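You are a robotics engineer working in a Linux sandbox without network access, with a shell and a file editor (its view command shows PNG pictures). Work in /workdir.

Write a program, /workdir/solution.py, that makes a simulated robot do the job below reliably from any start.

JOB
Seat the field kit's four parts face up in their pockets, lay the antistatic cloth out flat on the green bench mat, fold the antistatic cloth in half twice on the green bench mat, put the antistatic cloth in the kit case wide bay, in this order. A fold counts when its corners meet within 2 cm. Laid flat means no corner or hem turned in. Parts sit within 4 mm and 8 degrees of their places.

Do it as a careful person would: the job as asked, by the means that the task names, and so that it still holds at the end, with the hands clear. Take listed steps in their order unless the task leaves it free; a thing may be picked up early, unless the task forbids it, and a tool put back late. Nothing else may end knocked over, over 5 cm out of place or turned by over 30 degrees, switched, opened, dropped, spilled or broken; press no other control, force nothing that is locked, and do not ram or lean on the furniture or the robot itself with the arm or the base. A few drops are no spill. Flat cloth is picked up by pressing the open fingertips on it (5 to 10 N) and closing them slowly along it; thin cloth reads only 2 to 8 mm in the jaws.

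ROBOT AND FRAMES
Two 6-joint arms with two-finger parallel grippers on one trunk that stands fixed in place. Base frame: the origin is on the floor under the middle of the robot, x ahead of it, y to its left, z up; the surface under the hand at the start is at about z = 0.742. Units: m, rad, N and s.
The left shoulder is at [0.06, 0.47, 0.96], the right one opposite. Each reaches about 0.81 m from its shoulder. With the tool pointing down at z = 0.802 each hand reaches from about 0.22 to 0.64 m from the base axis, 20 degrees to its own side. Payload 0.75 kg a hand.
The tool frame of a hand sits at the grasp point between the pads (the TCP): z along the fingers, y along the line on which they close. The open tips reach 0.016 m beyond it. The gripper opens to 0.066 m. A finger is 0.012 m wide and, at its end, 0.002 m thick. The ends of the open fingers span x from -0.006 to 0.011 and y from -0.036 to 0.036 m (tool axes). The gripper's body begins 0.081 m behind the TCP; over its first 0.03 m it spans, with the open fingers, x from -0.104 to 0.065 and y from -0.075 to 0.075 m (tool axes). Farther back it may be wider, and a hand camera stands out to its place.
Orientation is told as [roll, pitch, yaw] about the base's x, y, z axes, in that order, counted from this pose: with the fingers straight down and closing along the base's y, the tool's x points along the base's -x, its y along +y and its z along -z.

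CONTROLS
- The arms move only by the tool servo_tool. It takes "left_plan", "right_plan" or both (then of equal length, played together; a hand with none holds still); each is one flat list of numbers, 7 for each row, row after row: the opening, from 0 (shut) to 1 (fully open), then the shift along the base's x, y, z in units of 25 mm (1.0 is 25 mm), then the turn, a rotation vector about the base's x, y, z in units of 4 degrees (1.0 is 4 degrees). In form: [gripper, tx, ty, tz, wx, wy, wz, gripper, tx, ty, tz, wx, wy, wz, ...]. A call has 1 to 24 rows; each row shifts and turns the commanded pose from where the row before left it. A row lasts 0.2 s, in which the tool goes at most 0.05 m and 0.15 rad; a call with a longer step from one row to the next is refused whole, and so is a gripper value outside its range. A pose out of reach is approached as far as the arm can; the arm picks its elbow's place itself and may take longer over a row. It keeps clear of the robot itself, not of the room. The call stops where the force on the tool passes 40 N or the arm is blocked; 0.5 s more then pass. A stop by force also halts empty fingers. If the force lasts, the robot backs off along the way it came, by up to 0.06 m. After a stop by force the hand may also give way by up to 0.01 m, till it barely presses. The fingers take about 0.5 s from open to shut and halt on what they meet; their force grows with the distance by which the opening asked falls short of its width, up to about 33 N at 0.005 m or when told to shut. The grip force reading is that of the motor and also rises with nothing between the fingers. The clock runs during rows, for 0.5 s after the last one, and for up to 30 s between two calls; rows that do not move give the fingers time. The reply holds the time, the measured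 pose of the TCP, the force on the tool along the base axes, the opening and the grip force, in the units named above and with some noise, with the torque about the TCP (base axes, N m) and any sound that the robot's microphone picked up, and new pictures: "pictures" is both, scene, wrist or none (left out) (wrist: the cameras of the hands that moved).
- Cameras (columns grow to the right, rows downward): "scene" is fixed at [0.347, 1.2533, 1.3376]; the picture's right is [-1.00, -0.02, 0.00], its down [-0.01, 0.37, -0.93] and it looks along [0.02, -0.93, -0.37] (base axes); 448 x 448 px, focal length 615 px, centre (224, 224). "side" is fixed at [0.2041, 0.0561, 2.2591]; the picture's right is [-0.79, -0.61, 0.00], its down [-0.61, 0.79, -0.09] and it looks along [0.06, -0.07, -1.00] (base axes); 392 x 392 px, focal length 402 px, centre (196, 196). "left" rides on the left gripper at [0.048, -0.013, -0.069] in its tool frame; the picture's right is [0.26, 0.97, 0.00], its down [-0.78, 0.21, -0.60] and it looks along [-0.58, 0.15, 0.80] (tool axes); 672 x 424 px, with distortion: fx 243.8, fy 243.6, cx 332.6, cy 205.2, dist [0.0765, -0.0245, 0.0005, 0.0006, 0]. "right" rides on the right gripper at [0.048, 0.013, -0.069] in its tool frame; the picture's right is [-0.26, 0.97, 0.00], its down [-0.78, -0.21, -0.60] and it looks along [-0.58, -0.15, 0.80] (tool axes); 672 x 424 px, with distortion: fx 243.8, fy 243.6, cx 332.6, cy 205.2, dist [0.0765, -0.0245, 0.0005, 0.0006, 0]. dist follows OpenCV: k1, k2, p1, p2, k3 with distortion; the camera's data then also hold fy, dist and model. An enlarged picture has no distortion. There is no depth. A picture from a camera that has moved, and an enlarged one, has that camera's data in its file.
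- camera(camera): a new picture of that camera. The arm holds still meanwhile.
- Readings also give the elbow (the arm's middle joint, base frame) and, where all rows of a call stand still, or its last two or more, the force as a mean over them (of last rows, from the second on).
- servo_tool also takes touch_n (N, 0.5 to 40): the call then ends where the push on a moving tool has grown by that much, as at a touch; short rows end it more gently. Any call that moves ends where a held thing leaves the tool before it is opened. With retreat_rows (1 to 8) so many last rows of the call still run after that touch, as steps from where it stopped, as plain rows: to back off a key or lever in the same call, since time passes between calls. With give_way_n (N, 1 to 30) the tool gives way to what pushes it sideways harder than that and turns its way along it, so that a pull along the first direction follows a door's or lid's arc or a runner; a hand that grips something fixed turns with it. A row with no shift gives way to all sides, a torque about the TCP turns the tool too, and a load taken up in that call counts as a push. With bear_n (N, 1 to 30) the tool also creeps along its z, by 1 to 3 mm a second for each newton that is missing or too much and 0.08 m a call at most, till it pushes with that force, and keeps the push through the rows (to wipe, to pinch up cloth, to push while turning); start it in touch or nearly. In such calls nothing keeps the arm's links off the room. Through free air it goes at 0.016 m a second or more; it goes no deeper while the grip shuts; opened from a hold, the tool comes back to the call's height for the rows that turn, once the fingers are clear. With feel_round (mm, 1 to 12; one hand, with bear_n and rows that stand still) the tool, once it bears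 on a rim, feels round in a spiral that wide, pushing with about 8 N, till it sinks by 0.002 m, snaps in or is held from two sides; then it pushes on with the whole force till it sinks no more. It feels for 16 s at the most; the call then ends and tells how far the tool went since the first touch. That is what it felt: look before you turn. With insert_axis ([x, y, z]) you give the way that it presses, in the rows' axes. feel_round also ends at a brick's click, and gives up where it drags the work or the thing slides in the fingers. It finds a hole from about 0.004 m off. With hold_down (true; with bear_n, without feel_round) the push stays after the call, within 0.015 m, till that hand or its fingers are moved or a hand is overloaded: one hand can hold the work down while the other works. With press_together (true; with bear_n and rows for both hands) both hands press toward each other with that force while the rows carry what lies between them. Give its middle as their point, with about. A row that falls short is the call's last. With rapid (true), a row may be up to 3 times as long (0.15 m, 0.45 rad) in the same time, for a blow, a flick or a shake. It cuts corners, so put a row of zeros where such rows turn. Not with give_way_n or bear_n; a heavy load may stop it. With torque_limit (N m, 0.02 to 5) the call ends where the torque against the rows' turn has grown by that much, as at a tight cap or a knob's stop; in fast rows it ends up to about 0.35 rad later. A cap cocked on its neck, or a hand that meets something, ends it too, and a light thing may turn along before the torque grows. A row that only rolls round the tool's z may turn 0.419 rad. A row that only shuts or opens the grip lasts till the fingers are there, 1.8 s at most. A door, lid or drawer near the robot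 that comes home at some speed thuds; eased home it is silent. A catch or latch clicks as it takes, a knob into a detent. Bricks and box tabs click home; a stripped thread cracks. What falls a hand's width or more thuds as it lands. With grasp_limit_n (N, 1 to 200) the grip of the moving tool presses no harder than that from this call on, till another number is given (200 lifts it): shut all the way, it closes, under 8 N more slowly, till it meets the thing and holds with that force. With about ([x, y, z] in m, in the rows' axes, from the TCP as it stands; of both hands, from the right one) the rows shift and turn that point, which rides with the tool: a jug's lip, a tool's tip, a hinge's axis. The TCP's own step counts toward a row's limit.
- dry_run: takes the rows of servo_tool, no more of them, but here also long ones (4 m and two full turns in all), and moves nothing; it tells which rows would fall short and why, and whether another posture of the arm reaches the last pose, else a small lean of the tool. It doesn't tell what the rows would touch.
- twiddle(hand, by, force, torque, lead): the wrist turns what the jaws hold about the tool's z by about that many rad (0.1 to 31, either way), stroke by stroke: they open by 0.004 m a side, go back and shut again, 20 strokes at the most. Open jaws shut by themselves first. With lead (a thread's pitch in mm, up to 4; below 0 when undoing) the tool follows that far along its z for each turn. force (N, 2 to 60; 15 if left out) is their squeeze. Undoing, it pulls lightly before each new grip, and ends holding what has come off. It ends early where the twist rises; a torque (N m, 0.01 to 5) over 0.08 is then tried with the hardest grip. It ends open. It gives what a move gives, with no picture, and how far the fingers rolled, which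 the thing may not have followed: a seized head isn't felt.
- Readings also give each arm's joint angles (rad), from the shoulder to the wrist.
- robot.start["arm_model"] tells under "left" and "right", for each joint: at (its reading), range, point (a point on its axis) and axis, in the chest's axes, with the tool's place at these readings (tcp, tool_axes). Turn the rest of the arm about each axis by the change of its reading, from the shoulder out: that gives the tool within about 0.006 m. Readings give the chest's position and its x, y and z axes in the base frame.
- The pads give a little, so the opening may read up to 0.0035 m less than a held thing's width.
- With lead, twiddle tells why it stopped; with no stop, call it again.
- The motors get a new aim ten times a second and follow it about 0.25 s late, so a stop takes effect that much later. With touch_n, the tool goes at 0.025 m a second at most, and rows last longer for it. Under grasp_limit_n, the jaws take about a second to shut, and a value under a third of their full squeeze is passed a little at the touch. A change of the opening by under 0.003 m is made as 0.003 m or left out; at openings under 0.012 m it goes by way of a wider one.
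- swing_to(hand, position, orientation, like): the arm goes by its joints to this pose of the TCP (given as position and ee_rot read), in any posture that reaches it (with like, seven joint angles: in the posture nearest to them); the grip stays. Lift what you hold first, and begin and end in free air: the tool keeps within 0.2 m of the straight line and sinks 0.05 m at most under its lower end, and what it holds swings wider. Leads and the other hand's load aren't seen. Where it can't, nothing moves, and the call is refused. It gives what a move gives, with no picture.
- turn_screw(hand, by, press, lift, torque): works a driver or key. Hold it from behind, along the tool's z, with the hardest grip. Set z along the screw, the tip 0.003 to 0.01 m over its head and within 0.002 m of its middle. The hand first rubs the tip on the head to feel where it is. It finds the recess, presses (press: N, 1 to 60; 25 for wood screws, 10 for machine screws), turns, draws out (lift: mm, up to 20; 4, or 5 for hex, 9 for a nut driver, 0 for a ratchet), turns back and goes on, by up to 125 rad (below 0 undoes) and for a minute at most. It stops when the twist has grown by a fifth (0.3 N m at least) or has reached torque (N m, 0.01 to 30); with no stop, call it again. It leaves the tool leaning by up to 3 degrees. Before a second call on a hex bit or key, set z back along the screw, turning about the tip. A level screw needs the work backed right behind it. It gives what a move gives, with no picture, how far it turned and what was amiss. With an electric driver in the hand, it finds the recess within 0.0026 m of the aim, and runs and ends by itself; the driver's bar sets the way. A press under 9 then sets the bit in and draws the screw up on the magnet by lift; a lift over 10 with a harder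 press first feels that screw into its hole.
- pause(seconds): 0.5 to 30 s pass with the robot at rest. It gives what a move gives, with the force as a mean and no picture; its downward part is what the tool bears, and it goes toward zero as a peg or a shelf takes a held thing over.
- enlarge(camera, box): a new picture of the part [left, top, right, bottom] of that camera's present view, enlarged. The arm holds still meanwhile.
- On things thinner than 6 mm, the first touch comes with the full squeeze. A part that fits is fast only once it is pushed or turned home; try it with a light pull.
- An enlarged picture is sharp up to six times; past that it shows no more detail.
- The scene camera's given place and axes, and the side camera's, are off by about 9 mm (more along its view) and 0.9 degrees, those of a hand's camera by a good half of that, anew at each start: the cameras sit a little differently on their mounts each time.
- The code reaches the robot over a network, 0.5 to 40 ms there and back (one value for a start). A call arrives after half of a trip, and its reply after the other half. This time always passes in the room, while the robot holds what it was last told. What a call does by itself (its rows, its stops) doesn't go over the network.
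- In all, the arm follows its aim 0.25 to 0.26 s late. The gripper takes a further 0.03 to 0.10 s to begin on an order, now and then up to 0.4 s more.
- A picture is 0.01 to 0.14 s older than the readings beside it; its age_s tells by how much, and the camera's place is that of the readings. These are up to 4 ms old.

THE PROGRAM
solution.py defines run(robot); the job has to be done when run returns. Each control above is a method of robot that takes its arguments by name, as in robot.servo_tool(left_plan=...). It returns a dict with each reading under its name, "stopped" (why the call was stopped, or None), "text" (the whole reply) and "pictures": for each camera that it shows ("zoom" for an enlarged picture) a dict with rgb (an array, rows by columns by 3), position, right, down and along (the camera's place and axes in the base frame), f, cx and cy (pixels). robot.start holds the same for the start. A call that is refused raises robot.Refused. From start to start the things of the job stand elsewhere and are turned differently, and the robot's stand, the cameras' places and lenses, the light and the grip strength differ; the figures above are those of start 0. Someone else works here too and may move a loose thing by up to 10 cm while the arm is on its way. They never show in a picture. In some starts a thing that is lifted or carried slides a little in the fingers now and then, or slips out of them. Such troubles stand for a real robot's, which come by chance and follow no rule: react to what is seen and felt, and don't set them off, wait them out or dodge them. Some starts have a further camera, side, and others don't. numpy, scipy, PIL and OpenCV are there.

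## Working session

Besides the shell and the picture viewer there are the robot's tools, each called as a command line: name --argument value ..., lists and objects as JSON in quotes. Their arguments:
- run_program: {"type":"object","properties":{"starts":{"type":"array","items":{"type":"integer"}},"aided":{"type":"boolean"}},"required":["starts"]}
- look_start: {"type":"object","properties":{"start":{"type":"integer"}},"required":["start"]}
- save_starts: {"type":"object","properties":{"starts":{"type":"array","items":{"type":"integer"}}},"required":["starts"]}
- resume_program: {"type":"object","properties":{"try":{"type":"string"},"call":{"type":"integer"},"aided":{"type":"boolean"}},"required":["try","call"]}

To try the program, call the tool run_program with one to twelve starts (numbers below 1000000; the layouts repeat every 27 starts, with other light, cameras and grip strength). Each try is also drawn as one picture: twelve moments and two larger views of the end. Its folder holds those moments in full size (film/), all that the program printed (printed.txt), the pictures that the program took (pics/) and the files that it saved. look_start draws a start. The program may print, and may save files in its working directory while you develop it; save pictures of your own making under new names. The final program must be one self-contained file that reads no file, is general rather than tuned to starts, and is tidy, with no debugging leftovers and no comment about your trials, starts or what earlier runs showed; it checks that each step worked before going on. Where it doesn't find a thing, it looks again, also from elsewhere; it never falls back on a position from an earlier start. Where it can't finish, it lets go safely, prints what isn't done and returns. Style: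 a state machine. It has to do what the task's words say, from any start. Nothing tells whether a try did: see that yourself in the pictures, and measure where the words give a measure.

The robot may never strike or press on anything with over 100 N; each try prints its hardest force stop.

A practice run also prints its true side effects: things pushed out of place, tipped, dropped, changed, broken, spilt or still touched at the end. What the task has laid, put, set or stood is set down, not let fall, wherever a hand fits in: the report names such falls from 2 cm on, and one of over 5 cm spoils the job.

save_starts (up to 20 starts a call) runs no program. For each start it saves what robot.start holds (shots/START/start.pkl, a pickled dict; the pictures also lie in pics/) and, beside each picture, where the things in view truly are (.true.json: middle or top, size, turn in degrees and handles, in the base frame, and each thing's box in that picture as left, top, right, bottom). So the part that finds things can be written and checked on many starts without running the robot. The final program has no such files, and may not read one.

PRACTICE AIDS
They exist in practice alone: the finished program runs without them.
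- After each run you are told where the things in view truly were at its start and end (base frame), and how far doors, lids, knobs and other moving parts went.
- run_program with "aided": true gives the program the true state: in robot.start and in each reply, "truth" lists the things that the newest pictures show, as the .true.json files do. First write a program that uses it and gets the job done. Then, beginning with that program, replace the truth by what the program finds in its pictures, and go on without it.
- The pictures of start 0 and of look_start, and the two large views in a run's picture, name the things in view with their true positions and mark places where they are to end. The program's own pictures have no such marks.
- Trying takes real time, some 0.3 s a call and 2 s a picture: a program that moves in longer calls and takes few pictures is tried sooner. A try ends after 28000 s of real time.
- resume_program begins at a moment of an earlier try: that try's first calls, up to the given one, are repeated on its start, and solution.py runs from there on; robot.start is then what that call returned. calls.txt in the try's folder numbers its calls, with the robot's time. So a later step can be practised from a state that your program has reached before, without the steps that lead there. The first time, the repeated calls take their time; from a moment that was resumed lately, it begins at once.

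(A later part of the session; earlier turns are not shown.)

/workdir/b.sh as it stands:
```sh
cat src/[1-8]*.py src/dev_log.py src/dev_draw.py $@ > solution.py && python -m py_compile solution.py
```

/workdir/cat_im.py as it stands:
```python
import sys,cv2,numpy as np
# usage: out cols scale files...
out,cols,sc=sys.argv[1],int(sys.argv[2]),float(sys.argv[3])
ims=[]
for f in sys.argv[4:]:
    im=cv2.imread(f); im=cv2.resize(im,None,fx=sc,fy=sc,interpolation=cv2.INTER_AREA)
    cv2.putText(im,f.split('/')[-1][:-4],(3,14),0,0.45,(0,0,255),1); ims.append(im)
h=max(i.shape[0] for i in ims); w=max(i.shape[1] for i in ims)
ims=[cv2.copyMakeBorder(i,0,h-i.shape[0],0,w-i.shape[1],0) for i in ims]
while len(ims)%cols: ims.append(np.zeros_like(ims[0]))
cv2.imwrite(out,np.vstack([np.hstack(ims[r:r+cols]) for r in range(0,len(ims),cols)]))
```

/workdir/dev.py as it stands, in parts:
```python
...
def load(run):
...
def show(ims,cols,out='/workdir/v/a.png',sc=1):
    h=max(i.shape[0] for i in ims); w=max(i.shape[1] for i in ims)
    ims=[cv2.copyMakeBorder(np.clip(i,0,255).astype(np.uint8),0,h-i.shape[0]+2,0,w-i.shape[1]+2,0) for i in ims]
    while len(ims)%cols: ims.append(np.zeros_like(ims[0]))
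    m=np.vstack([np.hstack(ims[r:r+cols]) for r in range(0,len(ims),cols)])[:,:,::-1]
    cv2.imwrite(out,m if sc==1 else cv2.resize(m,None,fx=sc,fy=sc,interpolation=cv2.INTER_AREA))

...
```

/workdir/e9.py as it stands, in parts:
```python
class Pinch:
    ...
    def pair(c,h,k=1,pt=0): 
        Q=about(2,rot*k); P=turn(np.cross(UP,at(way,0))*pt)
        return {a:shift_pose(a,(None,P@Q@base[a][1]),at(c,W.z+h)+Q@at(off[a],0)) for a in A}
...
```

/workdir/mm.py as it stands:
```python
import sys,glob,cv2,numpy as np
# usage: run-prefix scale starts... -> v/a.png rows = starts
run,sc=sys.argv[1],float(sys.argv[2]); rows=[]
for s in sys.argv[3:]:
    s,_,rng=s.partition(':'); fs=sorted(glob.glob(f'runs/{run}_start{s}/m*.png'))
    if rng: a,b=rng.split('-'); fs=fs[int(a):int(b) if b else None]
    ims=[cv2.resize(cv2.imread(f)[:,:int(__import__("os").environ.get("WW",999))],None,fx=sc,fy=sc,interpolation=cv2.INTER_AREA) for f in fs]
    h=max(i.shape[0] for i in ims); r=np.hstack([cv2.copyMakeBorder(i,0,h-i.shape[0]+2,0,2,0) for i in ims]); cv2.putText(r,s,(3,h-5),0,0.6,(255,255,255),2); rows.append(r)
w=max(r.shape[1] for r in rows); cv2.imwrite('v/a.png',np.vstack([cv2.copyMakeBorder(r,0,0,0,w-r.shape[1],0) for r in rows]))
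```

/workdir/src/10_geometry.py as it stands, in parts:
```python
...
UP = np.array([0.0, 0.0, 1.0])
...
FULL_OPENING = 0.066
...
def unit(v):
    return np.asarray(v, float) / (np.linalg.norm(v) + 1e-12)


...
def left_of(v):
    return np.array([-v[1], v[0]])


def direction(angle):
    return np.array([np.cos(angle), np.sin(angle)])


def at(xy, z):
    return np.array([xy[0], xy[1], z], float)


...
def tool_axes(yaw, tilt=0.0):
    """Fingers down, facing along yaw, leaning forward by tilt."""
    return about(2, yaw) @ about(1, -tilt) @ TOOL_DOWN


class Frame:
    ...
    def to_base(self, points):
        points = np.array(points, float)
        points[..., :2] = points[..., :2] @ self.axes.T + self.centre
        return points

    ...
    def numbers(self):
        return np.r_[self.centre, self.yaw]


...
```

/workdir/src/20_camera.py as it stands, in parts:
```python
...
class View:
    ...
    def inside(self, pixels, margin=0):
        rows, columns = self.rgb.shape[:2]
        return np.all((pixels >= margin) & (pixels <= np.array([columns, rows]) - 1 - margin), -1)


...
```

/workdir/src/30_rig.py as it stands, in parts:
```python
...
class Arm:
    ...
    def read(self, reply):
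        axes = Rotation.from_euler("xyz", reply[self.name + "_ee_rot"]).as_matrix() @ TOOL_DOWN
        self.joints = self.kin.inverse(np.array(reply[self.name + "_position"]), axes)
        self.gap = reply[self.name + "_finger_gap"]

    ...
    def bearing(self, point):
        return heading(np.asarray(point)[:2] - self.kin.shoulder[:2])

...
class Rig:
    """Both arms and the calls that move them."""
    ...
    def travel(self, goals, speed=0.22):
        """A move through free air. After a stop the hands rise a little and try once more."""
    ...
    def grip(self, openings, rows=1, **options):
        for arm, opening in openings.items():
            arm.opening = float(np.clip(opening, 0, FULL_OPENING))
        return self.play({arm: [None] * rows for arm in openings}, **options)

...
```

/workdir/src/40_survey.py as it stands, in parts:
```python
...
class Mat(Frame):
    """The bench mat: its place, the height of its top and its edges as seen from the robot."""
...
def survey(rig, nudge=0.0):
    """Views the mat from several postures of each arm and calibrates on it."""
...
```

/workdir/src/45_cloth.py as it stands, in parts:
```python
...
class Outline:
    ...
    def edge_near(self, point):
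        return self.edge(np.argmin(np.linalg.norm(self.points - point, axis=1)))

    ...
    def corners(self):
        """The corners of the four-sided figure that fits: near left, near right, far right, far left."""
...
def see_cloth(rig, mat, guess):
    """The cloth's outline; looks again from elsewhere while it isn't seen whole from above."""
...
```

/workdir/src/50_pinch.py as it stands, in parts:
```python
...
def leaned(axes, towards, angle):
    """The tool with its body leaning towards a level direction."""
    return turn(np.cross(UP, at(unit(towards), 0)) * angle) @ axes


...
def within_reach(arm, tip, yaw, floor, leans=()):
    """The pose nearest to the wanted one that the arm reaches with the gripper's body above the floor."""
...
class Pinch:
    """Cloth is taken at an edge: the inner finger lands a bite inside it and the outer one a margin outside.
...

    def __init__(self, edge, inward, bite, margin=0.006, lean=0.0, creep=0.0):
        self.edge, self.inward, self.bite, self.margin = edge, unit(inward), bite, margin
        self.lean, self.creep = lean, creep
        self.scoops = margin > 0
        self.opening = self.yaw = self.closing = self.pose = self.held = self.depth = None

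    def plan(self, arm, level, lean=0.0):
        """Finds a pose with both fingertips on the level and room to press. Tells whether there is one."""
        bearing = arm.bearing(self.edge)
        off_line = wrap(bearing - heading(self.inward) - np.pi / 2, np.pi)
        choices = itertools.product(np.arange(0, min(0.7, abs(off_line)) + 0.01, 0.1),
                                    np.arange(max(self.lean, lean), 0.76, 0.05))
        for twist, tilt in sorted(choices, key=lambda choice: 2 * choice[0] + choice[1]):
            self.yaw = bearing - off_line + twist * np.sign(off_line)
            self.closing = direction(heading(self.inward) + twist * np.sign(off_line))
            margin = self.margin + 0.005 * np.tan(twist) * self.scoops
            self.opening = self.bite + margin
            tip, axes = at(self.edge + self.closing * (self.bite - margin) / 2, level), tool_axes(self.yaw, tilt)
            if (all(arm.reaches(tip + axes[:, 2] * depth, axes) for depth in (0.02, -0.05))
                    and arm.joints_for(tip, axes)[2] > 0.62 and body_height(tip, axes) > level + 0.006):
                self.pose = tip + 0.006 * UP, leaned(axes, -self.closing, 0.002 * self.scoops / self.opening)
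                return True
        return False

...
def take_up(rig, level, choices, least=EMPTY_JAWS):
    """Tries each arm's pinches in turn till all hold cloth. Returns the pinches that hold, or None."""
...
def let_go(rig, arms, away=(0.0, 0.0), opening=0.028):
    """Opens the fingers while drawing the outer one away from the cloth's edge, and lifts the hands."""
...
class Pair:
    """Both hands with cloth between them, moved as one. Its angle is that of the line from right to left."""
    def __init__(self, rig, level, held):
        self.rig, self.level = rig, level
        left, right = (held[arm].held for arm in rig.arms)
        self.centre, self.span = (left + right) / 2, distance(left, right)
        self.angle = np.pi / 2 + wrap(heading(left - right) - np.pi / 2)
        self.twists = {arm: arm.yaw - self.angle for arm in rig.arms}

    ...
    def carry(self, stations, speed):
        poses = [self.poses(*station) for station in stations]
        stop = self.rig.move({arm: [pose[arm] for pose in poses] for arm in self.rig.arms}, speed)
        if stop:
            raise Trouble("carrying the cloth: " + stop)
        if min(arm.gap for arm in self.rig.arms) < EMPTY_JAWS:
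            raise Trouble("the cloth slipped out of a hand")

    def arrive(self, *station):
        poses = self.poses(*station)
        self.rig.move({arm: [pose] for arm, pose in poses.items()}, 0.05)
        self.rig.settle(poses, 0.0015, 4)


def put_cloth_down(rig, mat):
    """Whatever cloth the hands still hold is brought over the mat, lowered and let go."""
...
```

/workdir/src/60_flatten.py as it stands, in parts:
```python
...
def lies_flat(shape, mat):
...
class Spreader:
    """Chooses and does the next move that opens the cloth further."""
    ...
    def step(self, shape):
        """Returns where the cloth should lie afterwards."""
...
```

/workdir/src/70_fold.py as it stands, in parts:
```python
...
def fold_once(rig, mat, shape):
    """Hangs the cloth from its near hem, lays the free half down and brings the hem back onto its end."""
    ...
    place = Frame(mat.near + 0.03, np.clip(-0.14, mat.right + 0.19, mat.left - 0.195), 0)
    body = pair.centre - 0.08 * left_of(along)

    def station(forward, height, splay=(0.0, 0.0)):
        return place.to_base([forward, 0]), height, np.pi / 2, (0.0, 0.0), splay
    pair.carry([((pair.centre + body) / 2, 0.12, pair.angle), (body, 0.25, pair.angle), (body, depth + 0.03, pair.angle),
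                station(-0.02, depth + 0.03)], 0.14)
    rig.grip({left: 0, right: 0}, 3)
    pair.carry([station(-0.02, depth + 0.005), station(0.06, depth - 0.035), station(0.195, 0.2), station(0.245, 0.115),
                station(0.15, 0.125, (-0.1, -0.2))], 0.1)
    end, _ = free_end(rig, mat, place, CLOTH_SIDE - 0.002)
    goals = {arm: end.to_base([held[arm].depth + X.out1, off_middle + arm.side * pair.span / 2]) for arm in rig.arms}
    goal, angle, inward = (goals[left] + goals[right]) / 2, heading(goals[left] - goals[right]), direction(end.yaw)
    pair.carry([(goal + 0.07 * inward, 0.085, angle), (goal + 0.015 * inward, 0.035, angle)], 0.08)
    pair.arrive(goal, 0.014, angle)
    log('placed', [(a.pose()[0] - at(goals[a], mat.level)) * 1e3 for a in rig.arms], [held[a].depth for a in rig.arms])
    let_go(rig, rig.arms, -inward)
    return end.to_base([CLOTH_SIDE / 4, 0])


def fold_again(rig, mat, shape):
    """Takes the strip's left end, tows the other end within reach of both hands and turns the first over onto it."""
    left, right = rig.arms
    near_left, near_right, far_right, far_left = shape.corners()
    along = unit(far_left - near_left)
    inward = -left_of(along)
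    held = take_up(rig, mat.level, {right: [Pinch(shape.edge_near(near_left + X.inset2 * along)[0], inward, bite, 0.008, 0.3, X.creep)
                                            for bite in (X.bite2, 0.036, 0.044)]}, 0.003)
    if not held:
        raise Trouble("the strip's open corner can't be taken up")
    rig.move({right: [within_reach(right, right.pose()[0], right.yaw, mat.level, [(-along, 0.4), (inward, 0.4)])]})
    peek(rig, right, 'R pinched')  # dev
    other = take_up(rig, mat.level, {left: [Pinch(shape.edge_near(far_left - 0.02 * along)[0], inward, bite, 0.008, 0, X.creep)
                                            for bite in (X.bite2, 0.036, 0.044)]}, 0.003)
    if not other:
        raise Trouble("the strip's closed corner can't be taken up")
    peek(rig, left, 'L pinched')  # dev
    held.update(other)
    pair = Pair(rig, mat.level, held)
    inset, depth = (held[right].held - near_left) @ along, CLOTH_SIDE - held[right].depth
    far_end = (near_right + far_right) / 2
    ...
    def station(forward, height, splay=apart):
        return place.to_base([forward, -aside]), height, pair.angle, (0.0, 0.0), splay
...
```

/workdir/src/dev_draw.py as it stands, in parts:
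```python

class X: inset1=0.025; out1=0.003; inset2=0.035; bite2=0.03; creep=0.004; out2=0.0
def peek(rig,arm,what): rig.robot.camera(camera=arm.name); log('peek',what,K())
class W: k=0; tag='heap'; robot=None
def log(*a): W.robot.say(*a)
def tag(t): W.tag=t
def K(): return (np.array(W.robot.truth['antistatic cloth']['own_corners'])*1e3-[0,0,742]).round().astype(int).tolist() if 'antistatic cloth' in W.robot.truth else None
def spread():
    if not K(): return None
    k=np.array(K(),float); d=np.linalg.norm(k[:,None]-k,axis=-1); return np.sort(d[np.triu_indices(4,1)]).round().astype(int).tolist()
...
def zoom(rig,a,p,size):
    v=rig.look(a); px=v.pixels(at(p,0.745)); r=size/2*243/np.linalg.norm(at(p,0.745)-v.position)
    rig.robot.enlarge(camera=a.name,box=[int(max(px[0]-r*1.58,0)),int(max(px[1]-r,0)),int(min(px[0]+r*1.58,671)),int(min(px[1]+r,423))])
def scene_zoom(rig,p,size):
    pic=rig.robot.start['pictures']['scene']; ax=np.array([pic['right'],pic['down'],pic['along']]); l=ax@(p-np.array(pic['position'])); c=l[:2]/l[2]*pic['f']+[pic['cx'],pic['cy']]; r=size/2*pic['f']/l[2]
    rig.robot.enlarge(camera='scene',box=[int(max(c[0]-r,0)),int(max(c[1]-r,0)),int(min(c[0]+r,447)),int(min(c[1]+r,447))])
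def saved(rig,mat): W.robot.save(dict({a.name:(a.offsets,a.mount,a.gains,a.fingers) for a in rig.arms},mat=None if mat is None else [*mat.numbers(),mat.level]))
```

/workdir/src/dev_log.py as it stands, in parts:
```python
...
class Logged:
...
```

```bash
cd /workdir; python - <<'E'
def sub(f,a,b):
    s=open(f).read(); assert s.count(a)==1,(f,a,s.count(a)); open(f,'w').write(s.replace(a,b))
sub('src/dev_draw.py',"    rig.robot.enlarge(camera=a.name,","    if v.inside(px,5): rig.robot.enlarge(camera=a.name,")
E
for s in 4 5 11 3 12 15 17 18 19; do echo "$s: $(grep -E 'SEEN' runs/030_start$s/log.txt | awk '{printf "%s%s ", substr($5,1,1), substr($7,2)}')"; done; for s in 15 19 3; do grep -v "left the tool" runs/030_start$s/log.txt | grep -B2 -A12 FLAT | cut -c1-190; done; WW=400 python mm.py 030 0.5 4:-3- 2>/dev/null; python - <<'E'
import glob,cv2,numpy as np
rows=[]
for s in (15,19,3,12,17):
    fs=sorted(glob.glob(f'/workdir/runs/030_start{s}/m*.png'))[-3:]
    rows.append(np.vstack([cv2.imread(f)[60:340,:380] for f in fs]))
cv2.imwrite('/workdir/v/a.png',cv2.resize(np.hstack(rows),None,fx=0.8,fy=0.8,interpolation=cv2.INTER_AREA))
E
```

```text
4: h.27 d.50 h.99 b.99 f.50 
5: h.26 d.41 h.80 h.76 k.47 d.44 k.63 d.42 k.65 h.97 b.99 f.51 
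11: h.28 d.39 k.62 h.91 b.99 h.99 f.50 
3: h.25 d.35 d.40 h.71 h.95 h.92 h.98 b.98 h.98 f.50 
12: h.24 d.30 k.63 d.50 h.67 h.87 h.91 b.98 f.49 
15: h.25 d.46 k.45 k.45 h.97 b.00 f.49 
17: h.27 d.45 k.64 h.99 f.50 
18: h.28 d.47 h.49 d.38 k.41 h.50 d.33 k.46 h.94 b.94 h.00 f.50 
19: h.25 d.33 k.40 d.36 d.49 h.89 h.99 f.50 
217 t259 SEEN 6 back 0.97 1.00 [[297, -239, 1], [273, 96, 15], [611, 129, 3], [643, -205, 1]] [91, 96, 108, 112]
217 t259 flat? 0.9653 [0.3397 0.3369 0.3445 0.336 ] 0.01 0.0027
217 t259 FLAT
228 t273 slid left 0.0013 0.037 0.014
228 t273 slid right -0.0007 0.0137 0.014
230 t275 P left scoop 0.022 tilt 0.07 0.0018 OK
230 t275 P right scoop 0.022 tilt 0.07 0.0026 OK
238 t288 end [ 0.2941 -0.1405  0.0117  0.343 ] [ 0.2984 -0.1184  0.    ] 193 0 20 [[454, -287, 142], [450, 38, 141], [303, 31, 1], [323, -293, 20]]
244 t296 placed [array([-0.6723,  1.025 , 10.4095]), array([-0.0892,  0.0698, 13.5165])] [np.float64(0.02327494393446429), np.float64(0.02132272763241651)]
256 t305 SEEN 8 fold1 0.47 0.49 [[307, -304, 27], [310, 21, 21], [301, 30, 1], [318, -297, 19]] [89, 92, 98, 121]
256 t305 FOLD1 [15, 24, 318, 325, 328, 335] [[0.29113158870524364, 0.02647289261226646], [0.2959182641162216, -0.30790270357794963], [0.4656759149561679, -0.30666399707837483], [0.4602250156
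261 t307 real 567.7191
278 t320 SEEN 7 hem 0.96 0.99 [[622, 101, 6], [287, 86, 4], [296, -258, 6], [630, -238, 1]] [91, 96, 96, 107]
278 t320 flat? 0.9627 [0.3421 0.3398 0.3388 0.3348] 0.0096 -0.0056
278 t320 FLAT
290 t334 slid left 0.0005 0.0061 0.014
290 t334 slid right 0.0005 0.0121 0.014
292 t336 P left scoop 0.022 tilt 0.07 0.0019 OK
292 t336 P right scoop 0.022 tilt 0.07 0.0018 OK
300 t349 end [ 0.2925 -0.1212  0.0482  0.343 ] [ 0.299  -0.1163  0.    ] 170 0 28 [[302, 37, 1], [448, 45, 153], [448, -291, 143], [313, -293, 17]]
305 t355 placed [array([ 1.2722, -0.4901, 14.573 ]), array([-1.0129, -0.8532, 14.5875])] [np.float64(0.022461347317531036), np.float64(0.02246707839949364)]
317 t365 SEEN 9 fold1 0.48 0.50 [[302, 37, 1], [303, 42, 20], [311, -290, 18], [310, -293, 15]] [92, 95, 103, 113]
317 t365 FOLD1 [4, 20, 328, 330, 332, 335] [[0.2870464009401311, 0.04272493296779797], [0.3000846811563925, -0.2914100911831076], [0.4698874709202364, -0.28708148647993925], [0.4548686860094
322 t367 real 647.5664
334 t411 SEEN 9 hem 0.97 0.98 [[276, -12, 1], [620, 10, 4], [636, -330, 15], [305, -339, 8]] [95, 98, 99, 110]
334 t411 flat? 0.9703 [0.3445 0.3323 0.3448 0.3413] 0.0124 -0.004
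334 t411 FLAT
348 t428 slid left 0.0019 0.0108 0.014
348 t428 slid right 0.0032 0.012 0.014
350 t430 P left scoop 0.022 tilt 0.07 0.002 OK
350 t430 P right scoop 0.022 tilt 0.07 0.0027 OK
358 t443 end [ 0.2912 -0.2044  0.051   0.343 ] [ 0.3032 -0.18    0.    ] 137 29 0 [[437, -2, 133], [302, -39, 1], [324, -366, 1], [454, -305, 140]]
360 t448 placed [array([-0.8009,  0.457 , 12.9422]), array([ 0.9026, -0.2365, 14.741 ])] [np.float64(0.023892558500443334), np.float64(0.025177511278208525)]
372 t458 SEEN 11 fold1 0.48 0.50 [[285, -29, 18], [302, -39, 1], [315, -369, 3], [317, -340, 28]] [87, 91, 98, 120]
372 t458 FOLD1 [26, 38, 303, 313, 330, 342] [[0.27727628957855105, -0.04314732490628358], [0.3038033287554474, -0.3776529817791837], [0.47281825024975394, -0.36498842809870546], [0.448359162
377 t460 real 793.7277
```

View /workdir/v/a.png

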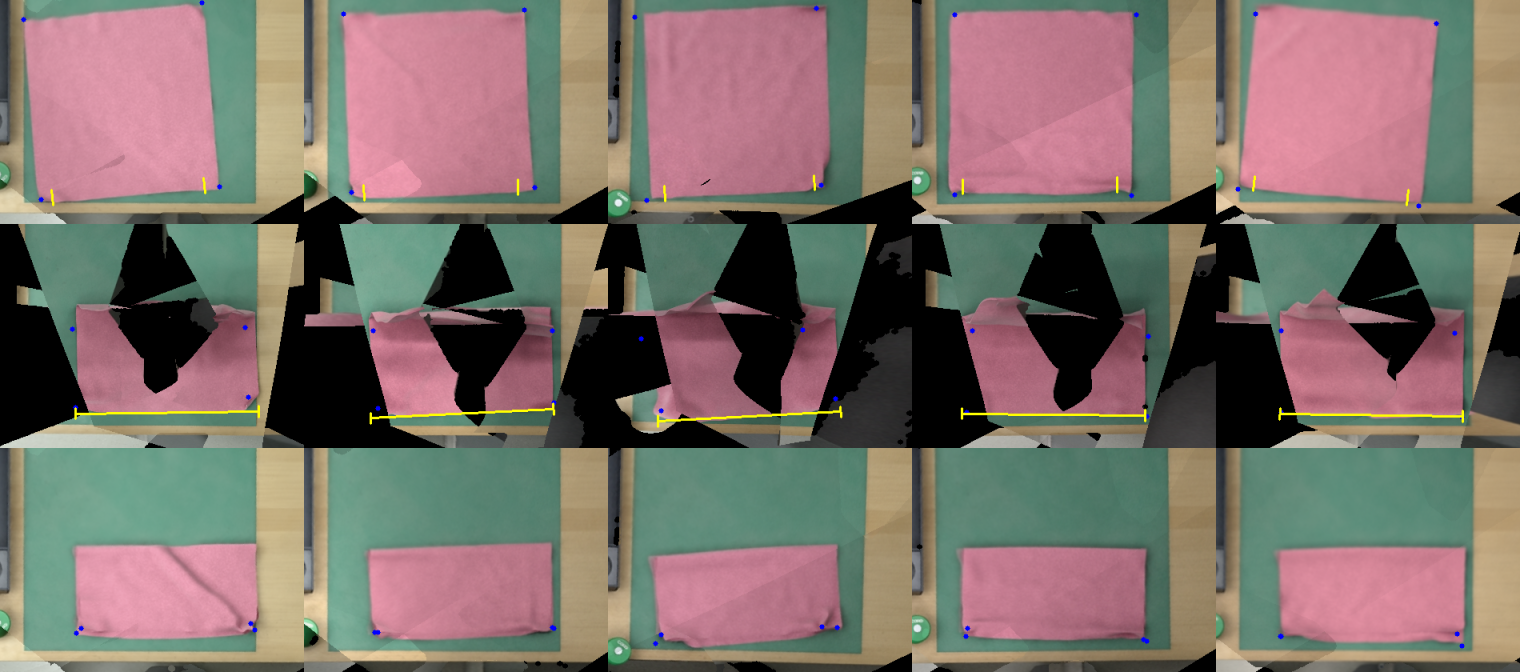

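```bash
cd /workdir && cat > mkres.py <<'E'
from dev import *
import base64,zlib
D=[]
for name in sys.argv[1:]:
    L,rig,V,extra=load(name)
    st={k:v for k,v in L[0][2].items() if k not in('text','truth')}; st['pictures']={c:{k:(v.tolist() if hasattr(v,'tolist') else v) for k,v in p.items() if k!='rgb'} for c,p in st['pictures'].items()}
    keys=np.array([[r['time'],*r['left_position'],*r['right_position']] for n,kw,r in L if 'left_position' in r],np.float32)
    D.append((name,keys,st,extra['mat'],{a.name:(a.offsets,a.mount,a.gains,np.packbits(a.fingers).tobytes(),a.fingers.shape) for a in rig.arms},{k:v for k,v in extra.items() if k not in('left','right','mat')}))
    print(name,[(i,n[0]) for i,(n,kw,r) in enumerate(L)][-6:])
open('res.py','w').write('''
def resumed(robot):
    import base64,zlib
    D=pickle.loads(zlib.decompress(base64.b64decode(%r)))
    r=robot.pause(seconds=0.5); key=np.array([r['time'],*r['left_position'],*r['right_position']])
    W.name,_,robot.start,m,A,W.more=min(D,key=lambda d:(abs(d[1]-key)@[0.001,1,1,1,1,1,1]).min()); rig=Rig(robot); log('resumed',W.name)
    for a in rig.arms:
        a.offsets,a.mount,a.gains,f,sh=A[a.name]; a.fingers=np.unpackbits(np.frombuffer(f,np.uint8))[:sh[0]*sh[1]].reshape(sh)>0
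        a.read(r); a.opening=FULL_OPENING if a.gap>0.06 else (0 if a.gap<0.01 else a.gap)
    return rig,Mat(*m)
'''%base64.b64encode(zlib.compress(pickle.dumps(D))))
E
cat >> src/dev_draw.py <<'E'
def guarded(body,resume=False):
    def run(robot):
        import traceback
        W.robot=robot=Logged(robot); W.hist=[]; W.mat=None; rig=None
        try:
            if resume: rig,mat=resumed(robot)
            else: rig=Rig(robot); mat=survey(rig); log('mat',mat.numbers(),mat.level)
            W.mat=mat; body(rig,mat)
        except Exception as e: log(traceback.format_exc()); W.hist.append('EXC '+repr(e)[:90])
        print(robot.t,*W.hist); saved(rig,W.mat)
    return run
E
python mkres.py 030_start19 030_start15 030_start4 030_start5 030_start11 030_start12 030_start17 030_start3 030_start18; for s in 19 15 4 5 11 12 17 3 18; do echo $s $(grep -E "FLAT|FOLD1" runs/030_start$s/log.txt | cut -d' ' -f1); done
cat > g4m.py <<'E'
def body(rig,mat):
    sh=see_cloth(rig,mat,mat.centre+[-0.1,0]); c=sh.corners(); scene_zoom(rig,at(c[0],mat.level),0.15); scene_zoom(rig,at(c[1],mat.level),0.15); log(K())
    R=rig.right
    for p in c[:2]:
        ax=tool_axes(R.bearing(p),0.8); rig.travel({R:within_reach(R,at(p-0.09*direction(R.bearing(p)-0.3),mat.level+0.08),R.bearing(p),mat.level,[(-direction(R.bearing(p)),0.6)])}); zoom(rig,R,p,0.12)
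    sh=see_cloth(rig,mat,sh.centre)
    guess=fold_again(rig,mat,sh); tag('fold2'); sh=see_cloth(rig,mat,guess); c=sh.corners(); W.hist.append(spread()); log('FOLD2',spread(),c.tolist()); zoom(rig,rig.right,sh.centre,0.25); scene_zoom(rig,at(sh.centre,mat.level+0.02),0.3)
run=guarded(body,True)
E
sh b.sh res.py g4m.py
```

```text
030_start19 [(317, 'c'), (318, 's'), (319, 'c'), (320, 'e'), (321, 's'), (322, 'c')]
030_start15 [(256, 'c'), (257, 's'), (258, 'c'), (259, 'e'), (260, 's'), (261, 'c')]
030_start4 [(177, 'c'), (178, 's'), (179, 'c'), (180, 'e'), (181, 's'), (182, 'c')]
030_start5 [(444, 'c'), (445, 's'), (446, 'c'), (447, 'e'), (448, 's'), (449, 'c')]
030_start11 [(238, 'c'), (239, 's'), (240, 'c'), (241, 'e'), (242, 's'), (243, 'c')]
030_start12 [(322, 'c'), (323, 's'), (324, 'c'), (325, 'e'), (326, 's'), (327, 'c')]
030_start17 [(189, 'c'), (190, 's'), (191, 'c'), (192, 'e'), (193, 's'), (194, 'c')]
030_start3 [(372, 'c'), (373, 's'), (374, 'c'), (375, 'e'), (376, 's'), (377, 'c')]
030_start18 [(428, 'c'), (429, 's'), (430, 'c'), (431, 'e'), (432, 's'), (433, 'c')]
19 278 317
15 217 256
4 136 177
5 408 444
11 198 238
12 283 322
17 152 189
3 334 372
18 389 428
```

resume_program --try "030_start4" --call 178 --aided true

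```text
start 4: the program ran to its end; ended at 306 s after 108 calls; force stops 0; side effects: none; picture: runs/031_start4/film.png
truly, at the start (base frame, m): strap tester middle [0.316, 0.225, 0.757], turned 111.0 degrees; earthing block middle [0.443, 0.462, 0.759], turned -124.0 degrees; fuse pack middle [0.331, 0.481, 0.757], turned 179.0 degrees; cord reel middle [0.303, 0.305, 0.756], turned 123.0 degrees; antistatic cloth middle [0.511, -0.452, 0.757], its own corners [[0.38, -0.437, 0.741], [0.513, -0.388, 0.741], [0.569, -0.545, 0.741], [0.492, -0.563, 0.741]], 27% lying open; green bench mat top [0.5, -0.09, 0.742], turned -90.0 degrees; kit case wide bay top [0.565, 0.272, 0.744], turned -90.0 degrees; kit case middle [0.528, 0.272, 0.753], turned -180.0 degrees
truly, at the end (base frame, m): strap tester middle [0.316, 0.225, 0.757], turned 111.0 degrees; earthing block middle [0.443, 0.462, 0.759], turned -124.0 degrees; fuse pack middle [0.331, 0.481, 0.757], turned 179.0 degrees; cord reel middle [0.303, 0.305, 0.756], turned 123.0 degrees; antistatic cloth middle [0.389, -0.029, 0.749], its own corners [[0.465, 0.026, 0.761], [0.308, -0.083, 0.751], [0.293, -0.095, 0.745], [0.288, -0.102, 0.743]], 24% lying open; green bench mat top [0.5, -0.09, 0.742], turned -90.0 degrees; kit case wide bay top [0.565, 0.272, 0.744], turned -90.0 degrees
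305.8 [9, 20, 29, 191, 211, 219]
```

resume_program --try "030_start17" --call 190 --aided true

```text
start 17: the program ran to its end; ended at 318 s after 101 calls; force stops 0; side effects: fk cloth is still touched; picture: runs/032_start17/film.png
truly, at the start (base frame, m): strap tester middle [0.313, 0.3, 0.757], turned -85.0 degrees; earthing block middle [0.413, 0.451, 0.759], turned -77.0 degrees; fuse pack middle [0.301, 0.373, 0.757], turned -8.0 degrees; cord reel middle [0.312, 0.185, 0.756], turned -99.0 degrees; antistatic cloth middle [0.45, -0.503, 0.758], its own corners [[0.319, -0.489, 0.741], [0.443, -0.444, 0.741], [0.526, -0.598, 0.741], [0.433, -0.604, 0.741]], 27% lying open; green bench mat top [0.5, -0.09, 0.742], turned -90.0 degrees; kit case wide bay top [0.565, 0.272, 0.744], turned -90.0 degrees; kit case middle [0.528, 0.272, 0.753], turned -180.0 degrees
truly, at the end (base frame, m): strap tester middle [0.313, 0.3, 0.757], turned -85.0 degrees; earthing block middle [0.413, 0.451, 0.759], turned -77.0 degrees; fuse pack middle [0.301, 0.373, 0.757], turned -8.0 degrees; cord reel middle [0.312, 0.185, 0.756], turned -99.0 degrees; antistatic cloth middle [0.376, -0.122, 0.748], its own corners [[0.311, -0.008, 0.789], [0.309, -0.281, 0.745], [0.288, -0.292, 0.743], [0.301, 0.006, 0.787]], 46% lying open; green bench mat top [0.5, -0.09, 0.742], turned -90.0 degrees; kit case wide bay top [0.565, 0.272, 0.744], turned -90.0 degrees; kit case middle [0.528, 0.272, 0.753], turned -180.0 degrees
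318.2 EXC Trouble("the strip's closed corner can't be taken up")
```

```bash
cd /workdir; ls -d runs/03*| tail -3; for d in runs/031* runs/032*; do grep -v "left the tool" $d/log.txt | cut -c1-200; done
```

```text
runs/030_start5
runs/031_start4
runs/032_start17
1 t208 resumed 030_start4
10 t213 SEEN 1 heap 0.49 0.50 [[287, 60, 1], [298, 59, 3], [304, -280, 18], [300, -284, 2]] [90, 95, 98, 108]
12 t213 [[287, 60, 1], [298, 59, 3], [304, -280, 18], [300, -284, 2]]
29 t226 SEEN 2 heap 0.49 0.50 [[287, 60, 1], [298, 59, 3], [304, -280, 18], [300, -284, 2]] [94, 95, 98, 109]
41 t240 slid right -0.0022 0.0167 0.019
43 t243 P right scoop 0.03 tilt 0.30 0.0024 OK
60 t260 slid right -0.0005 0.0238 0.022
62 t262 P right scoop 0.036 tilt 0.30 0.0088 OK
64 t263 peek R pinched [[294, 22, 30], [307, 16, 27], [301, -278, 19], [300, -283, 3]]
76 t277 slid left 0.0031 0.0207 0.019
78 t279 P left scoop 0.03 tilt 0.05 0.0048 OK
79 t279 peek L pinched [[296, 22, 33], [308, 16, 30], [301, -277, 19], [300, -283, 3]]
84 t286 end [ 0.3751 -0.1062  1.4728  0.1723] [ 0.3755 -0.1     1.5793] 111 34 18 [[461, 68, 34], [311, 52, 141], [294, -95, 3], [288, -102, 1]]
87 t291 placed [array([-0.6348, -0.392 , 19.631 ]), array([-0.3244,  0.0625, 18.9915])] [np.float64(0.03309828217475659), np.float64(0.03549324465890363)]
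88 t291 peek placed [[471, 45, 17], [311, -63, 25], [294, -95, 3], [288, -102, 1]]
104 t305 SEEN 4 fold2 0.23 0.24 [[465, 26, 19], [308, -83, 9], [293, -95, 3], [288, -102, 1]] [96, 102, 108, 111]
104 t305 FOLD2 [9, 20, 29, 191, 211, 219] [[0.30385335412188463, 0.05292898018708464], [0.289021350981529, -0.10000565540269665], [0.47053459938163644, -0.1112452154021634], [0.479961110130691, 0.0476
108 t306 real 172.1498
1 t223 resumed 030_start17
10 t229 SEEN 1 heap 0.50 0.50 [[304, 49, 19], [308, -282, 3], [286, -291, 1], [304, 47, 1]] [88, 93, 98, 107]
12 t229 [[304, 49, 19], [308, -282, 3], [286, -291, 1], [304, 47, 1]]
29 t242 SEEN 2 heap 0.50 0.50 [[304, 49, 19], [308, -282, 3], [286, -291, 1], [304, 47, 1]] [87, 93, 98, 107]
45 t260 slid right -0.0067 0.022 0.019
47 t263 P right scoop 0.03 tilt 0.30 0.0022 OK
60 t276 slid right -0.0019 0.0257 0.022
62 t278 P right scoop 0.036 tilt 0.30 0.0034 OK
64 t280 peek R pinched [[311, -7, 42], [308, -281, 3], [286, -291, 1], [301, 7, 40]]
77 t294 slid left -0.0004 0.0203 0.019
79 t296 P left scoop 0.03 tilt 0.07 0.002 OK
96 t313 slid left 0.0018 0.0246 0.022
98 t315 P left scoop 0.036 tilt 0.07 0.002 OK
98 t315 no pose
101 t318 Traceback (most recent call last):
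  File "solution.py", line 1251, in run
    W.mat=mat; body(rig,mat)
               ~~~~^^^^^^^^^
  File "solution.py", line 1271, in body
    guess=fold_again(rig,mat,sh); tag('fold2'); sh=see_cloth(rig,mat,guess); c=sh.corners(); W.hist.append(spread()); log('FOLD2',spread(),c.tolist()); zoom(rig,rig.right,sh.centre,0.25); scene_zoom(r
  File "solution.py", line 1163, in fold_again
    raise Trouble("the strip's closed corner can't be taken up")
<run_path>.Trouble: the strip's closed corner can't be taken up

101 t318 real 178.6473
```

```bash
cd /workdir; ls runs/031_start4/pics | grep zoom; python cat_im.py v/a.png 4 0.55 $(ls runs/031_start4/pics/*zoom*.png | head -4) $(ls runs/032_start17/pics/*zoom*.png | head -4) runs/031_start4/pics/*06[34]_right.png runs/031_start4/pics/*079_left.png runs/032_start17/pics/*06[34]_right.png 2>&1 | tail -1; ls runs/031_start4/pics | tr '\n' ' '
```

```text
219_zoom.json
219_zoom.png
220_zoom.json
220_zoom.png
224_zoom.json
224_zoom.png
229_zoom.json
229_zoom.png
303_zoom.json
303_zoom.png
322_zoom.json
322_zoom.png
323_zoom.json
323_zoom.png

212_left.json 212_left.png 215_right.json 215_right.png 218_right.json 218_right.png 219_zoom.json 219_zoom.png 220_zoom.json 220_zoom.png 223_right.json 223_right.png 224_zoom.json 224_zoom.png 228_right.json 228_right.png 229_zoom.json 229_zoom.png 232_left.json 232_left.png 235_right.json 235_right.png 238_right.json 238_right.png 276_right.json 276_right.png 292_left.json 292_left.png 295_left.json 295_left.png 298_right.json 298_right.png 302_right.json 302_right.png 303_zoom.json 303_zoom.png 312_left.json 312_left.png 316_right.json 316_right.png 319_right.json 319_right.png 321_right.json 321_right.png 322_zoom.json 322_zoom.png 323_zoom.json 323_zoom.png 
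```

```bash
cd /workdir && python - <<'E'
import glob,cv2,numpy as np
from dev import show
ims=[]
for f in sorted(glob.glob('runs/031_start4/pics/*zoom.png'))[:4]+sorted(glob.glob('runs/032_start17/pics/*zoom.png'))[:4]+['runs/031_start4/pics/276_right.png','runs/031_start4/pics/292_left.png','runs/031_start4/pics/322_zoom.png','runs/031_start4/pics/303_zoom.png']:
    im=cv2.imread(f)[:,:,::-1]; s=min(380/im.shape[1],250/im.shape[0]); ims.append(cv2.resize(im,None,fx=s,fy=s,interpolation=cv2.INTER_AREA))
show(ims,4)
E
```

```text
(no output)
```

View /workdir/v/a.png

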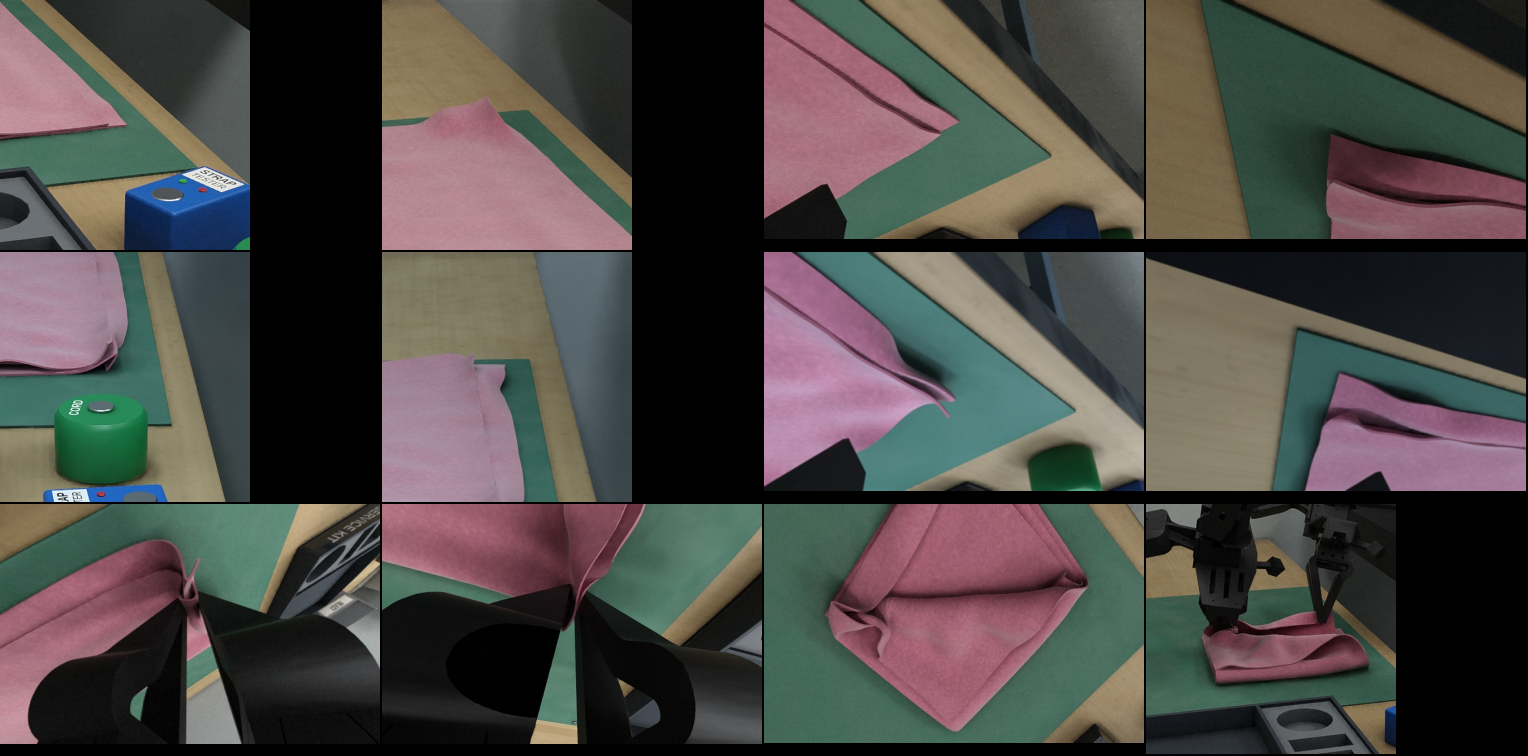

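```bash
cd /workdir && python - <<'E'
def sub(f,a,b):
    s=open(f).read(); assert s.count(a)==1,(f,a,s.count(a)); open(f,'w').write(s.replace(a,b))
sub('src/50_pinch.py','def __init__(self, edge, inward, bite, margin=0.006, lean=0.0, creep=0.0):','def __init__(self, edge, inward, bite, margin=0.006, lean=0.0, creep=0.0, thickness=0.002):')
sub('src/50_pinch.py','self.lean, self.creep = lean, creep','self.lean, self.creep, self.thickness = lean, creep, thickness')
sub('src/50_pinch.py','tip + 0.006 * UP, leaned(axes, -self.closing, 0.002 * self.scoops / self.opening)','(tip + (0.005 + self.thickness / 2) * UP,\n                             leaned(axes, -self.closing, self.thickness * self.scoops / self.opening))')
sub('src/70_fold.py','bite, 0.008, 0.3, X.creep)','bite, 0.007, 0.3, X.creep, X.thick)')
sub('src/70_fold.py','bite, 0.008, 0, X.creep)','bite, 0.007, 0, X.creep, X.thick)')
sub('src/70_fold.py','''    def station(forward, height, splay=(0.0, 0.0)):
        return place.to_base([forward, 0]), height, np.pi / 2, (0.0, 0.0), splay''','''    def station(forward, height, splay=(0.0, 0.0), pitch=0.0):
        return place.to_base([forward, 0]), height, np.pi / 2, (pitch, pitch), splay''')
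sub('src/70_fold.py','station(0.195, 0.2), station(0.245, 0.115),','station(0.195, 0.2, pitch=X.rev / 2), station(0.245, 0.115, pitch=X.rev),')
sub('src/70_fold.py','''    pair.carry([(goal + 0.07 * inward, 0.085, angle), (goal + 0.015 * inward, 0.035, angle)], 0.08)
    pair.arrive(goal, 0.014, angle)''','''    pitch = np.full(2, X.pitch1)
    pair.carry([(goal + 0.07 * inward, 0.085, angle, pitch / 2), (goal + 0.015 * inward, 0.035, angle, pitch)], 0.08)
    pair.arrive(goal, 0.014, angle, pitch)''')
sub('src/dev_draw.py','class X: inset1=0.025; out1=0.003;','class X: rev=0.7; pitch1=0.6; thick=0.0048; inset1=0.025; out1=-0.003;')
E
cat > g5m.py <<'E'
def flatten(rig,mat,good=None):
    guess=mat.centre+[-0.03,-0.35]; sp=Spreader(rig,mat)
    for k in range(16):
        sh=see_cloth(rig,mat,guess); W.hist.append(W.title[0]+W.title[-3:])
        try:
            if sh.cover>0.8 and lies_flat(sh,mat): log('FLAT'); return sh
            guess=sp.step(sh)
        except Trouble as e: log('TROUBLE',e); W.hist.append('TROUBLE'); put_cloth_down(rig,mat); guess=mat.centre
def folds(rig,mat,sh):
    guess=fold_once(rig,mat,sh); tag('fold1'); sh=see_cloth(rig,mat,guess); c=sh.corners(); W.hist.append(spread()[:2]); log('FOLD1',spread(),c.round(4).tolist()); scene_zoom(rig,at(c[0],mat.level),0.15)
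    guess=fold_again(rig,mat,sh); tag('fold2'); sh=see_cloth(rig,mat,guess); c=sh.corners(); W.hist.append(spread()); log('FOLD2',spread(),c.round(4).tolist()); zoom(rig,rig.right,sh.centre,0.25); scene_zoom(rig,at(sh.centre,mat.level+0.02),0.3)
def body(rig,mat):
    rng=np.random.default_rng(int(abs(sum(W.robot.start['left_position']))*1e5)); L,R=rig.arms
    sh=flatten(rig,mat)
    if not sh: return
    V=list(itertools.product((0,1.2),range(3))); 
    for i in rng.permutation(6):
        rev,fin=V[i]; inset=float(rng.choice([0.025,0.05])); k0=np.array(K()); near=np.argsort(k0[:,0])[:2]
        c=dict(zip(rig.arms,sh.corners())); u=unit(c[L]-c[R]); v=-left_of(u)
        held=take_up(rig,mat.level,{a:[Pinch(sh.edge_near(c[a]-a.side*inset*u)[0],v,b) for b in(0.024,0.028,0.034)] for a in rig.arms})
        if not held: continue
        P=Pair(rig,mat.level,held); goal=np.mean([p.edge+p.depth*v for p in held.values()],0); pitch,h=[(0,0.012),(0.6,0.014),(0.5,0.03)][fin]; pitch=np.full(2,pitch)
        P.carry([(goal+0.03*v,0.08,P.angle),(goal+0.11*v,0.15,P.angle,(rev*0.8,rev*0.8))],0.12); rig.grip({L:0,R:0},3)
        P.carry([(goal+0.05*v,0.085,P.angle,pitch),(goal+0.015*v,0.04,P.angle,pitch)],0.1); P.arrive(goal+v*0.004*(fin==2),h,P.angle,pitch); let_go(rig,rig.arms,-v)
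        tag('t%d%d'%(rev,fin)); sh=see_cloth(rig,mat,sh.centre); k=np.array(K())
        log('VAR',[rev,fin,inset,k0[near,2].tolist(),k[near,2].tolist(),((k-k0)[near,:2]@v).round().tolist(),sh.cover.round(2).item()])
    folds(rig,mat,sh)
run=guarded(body)
E
sh b.sh g5m.py
```

```text
(no output)
```

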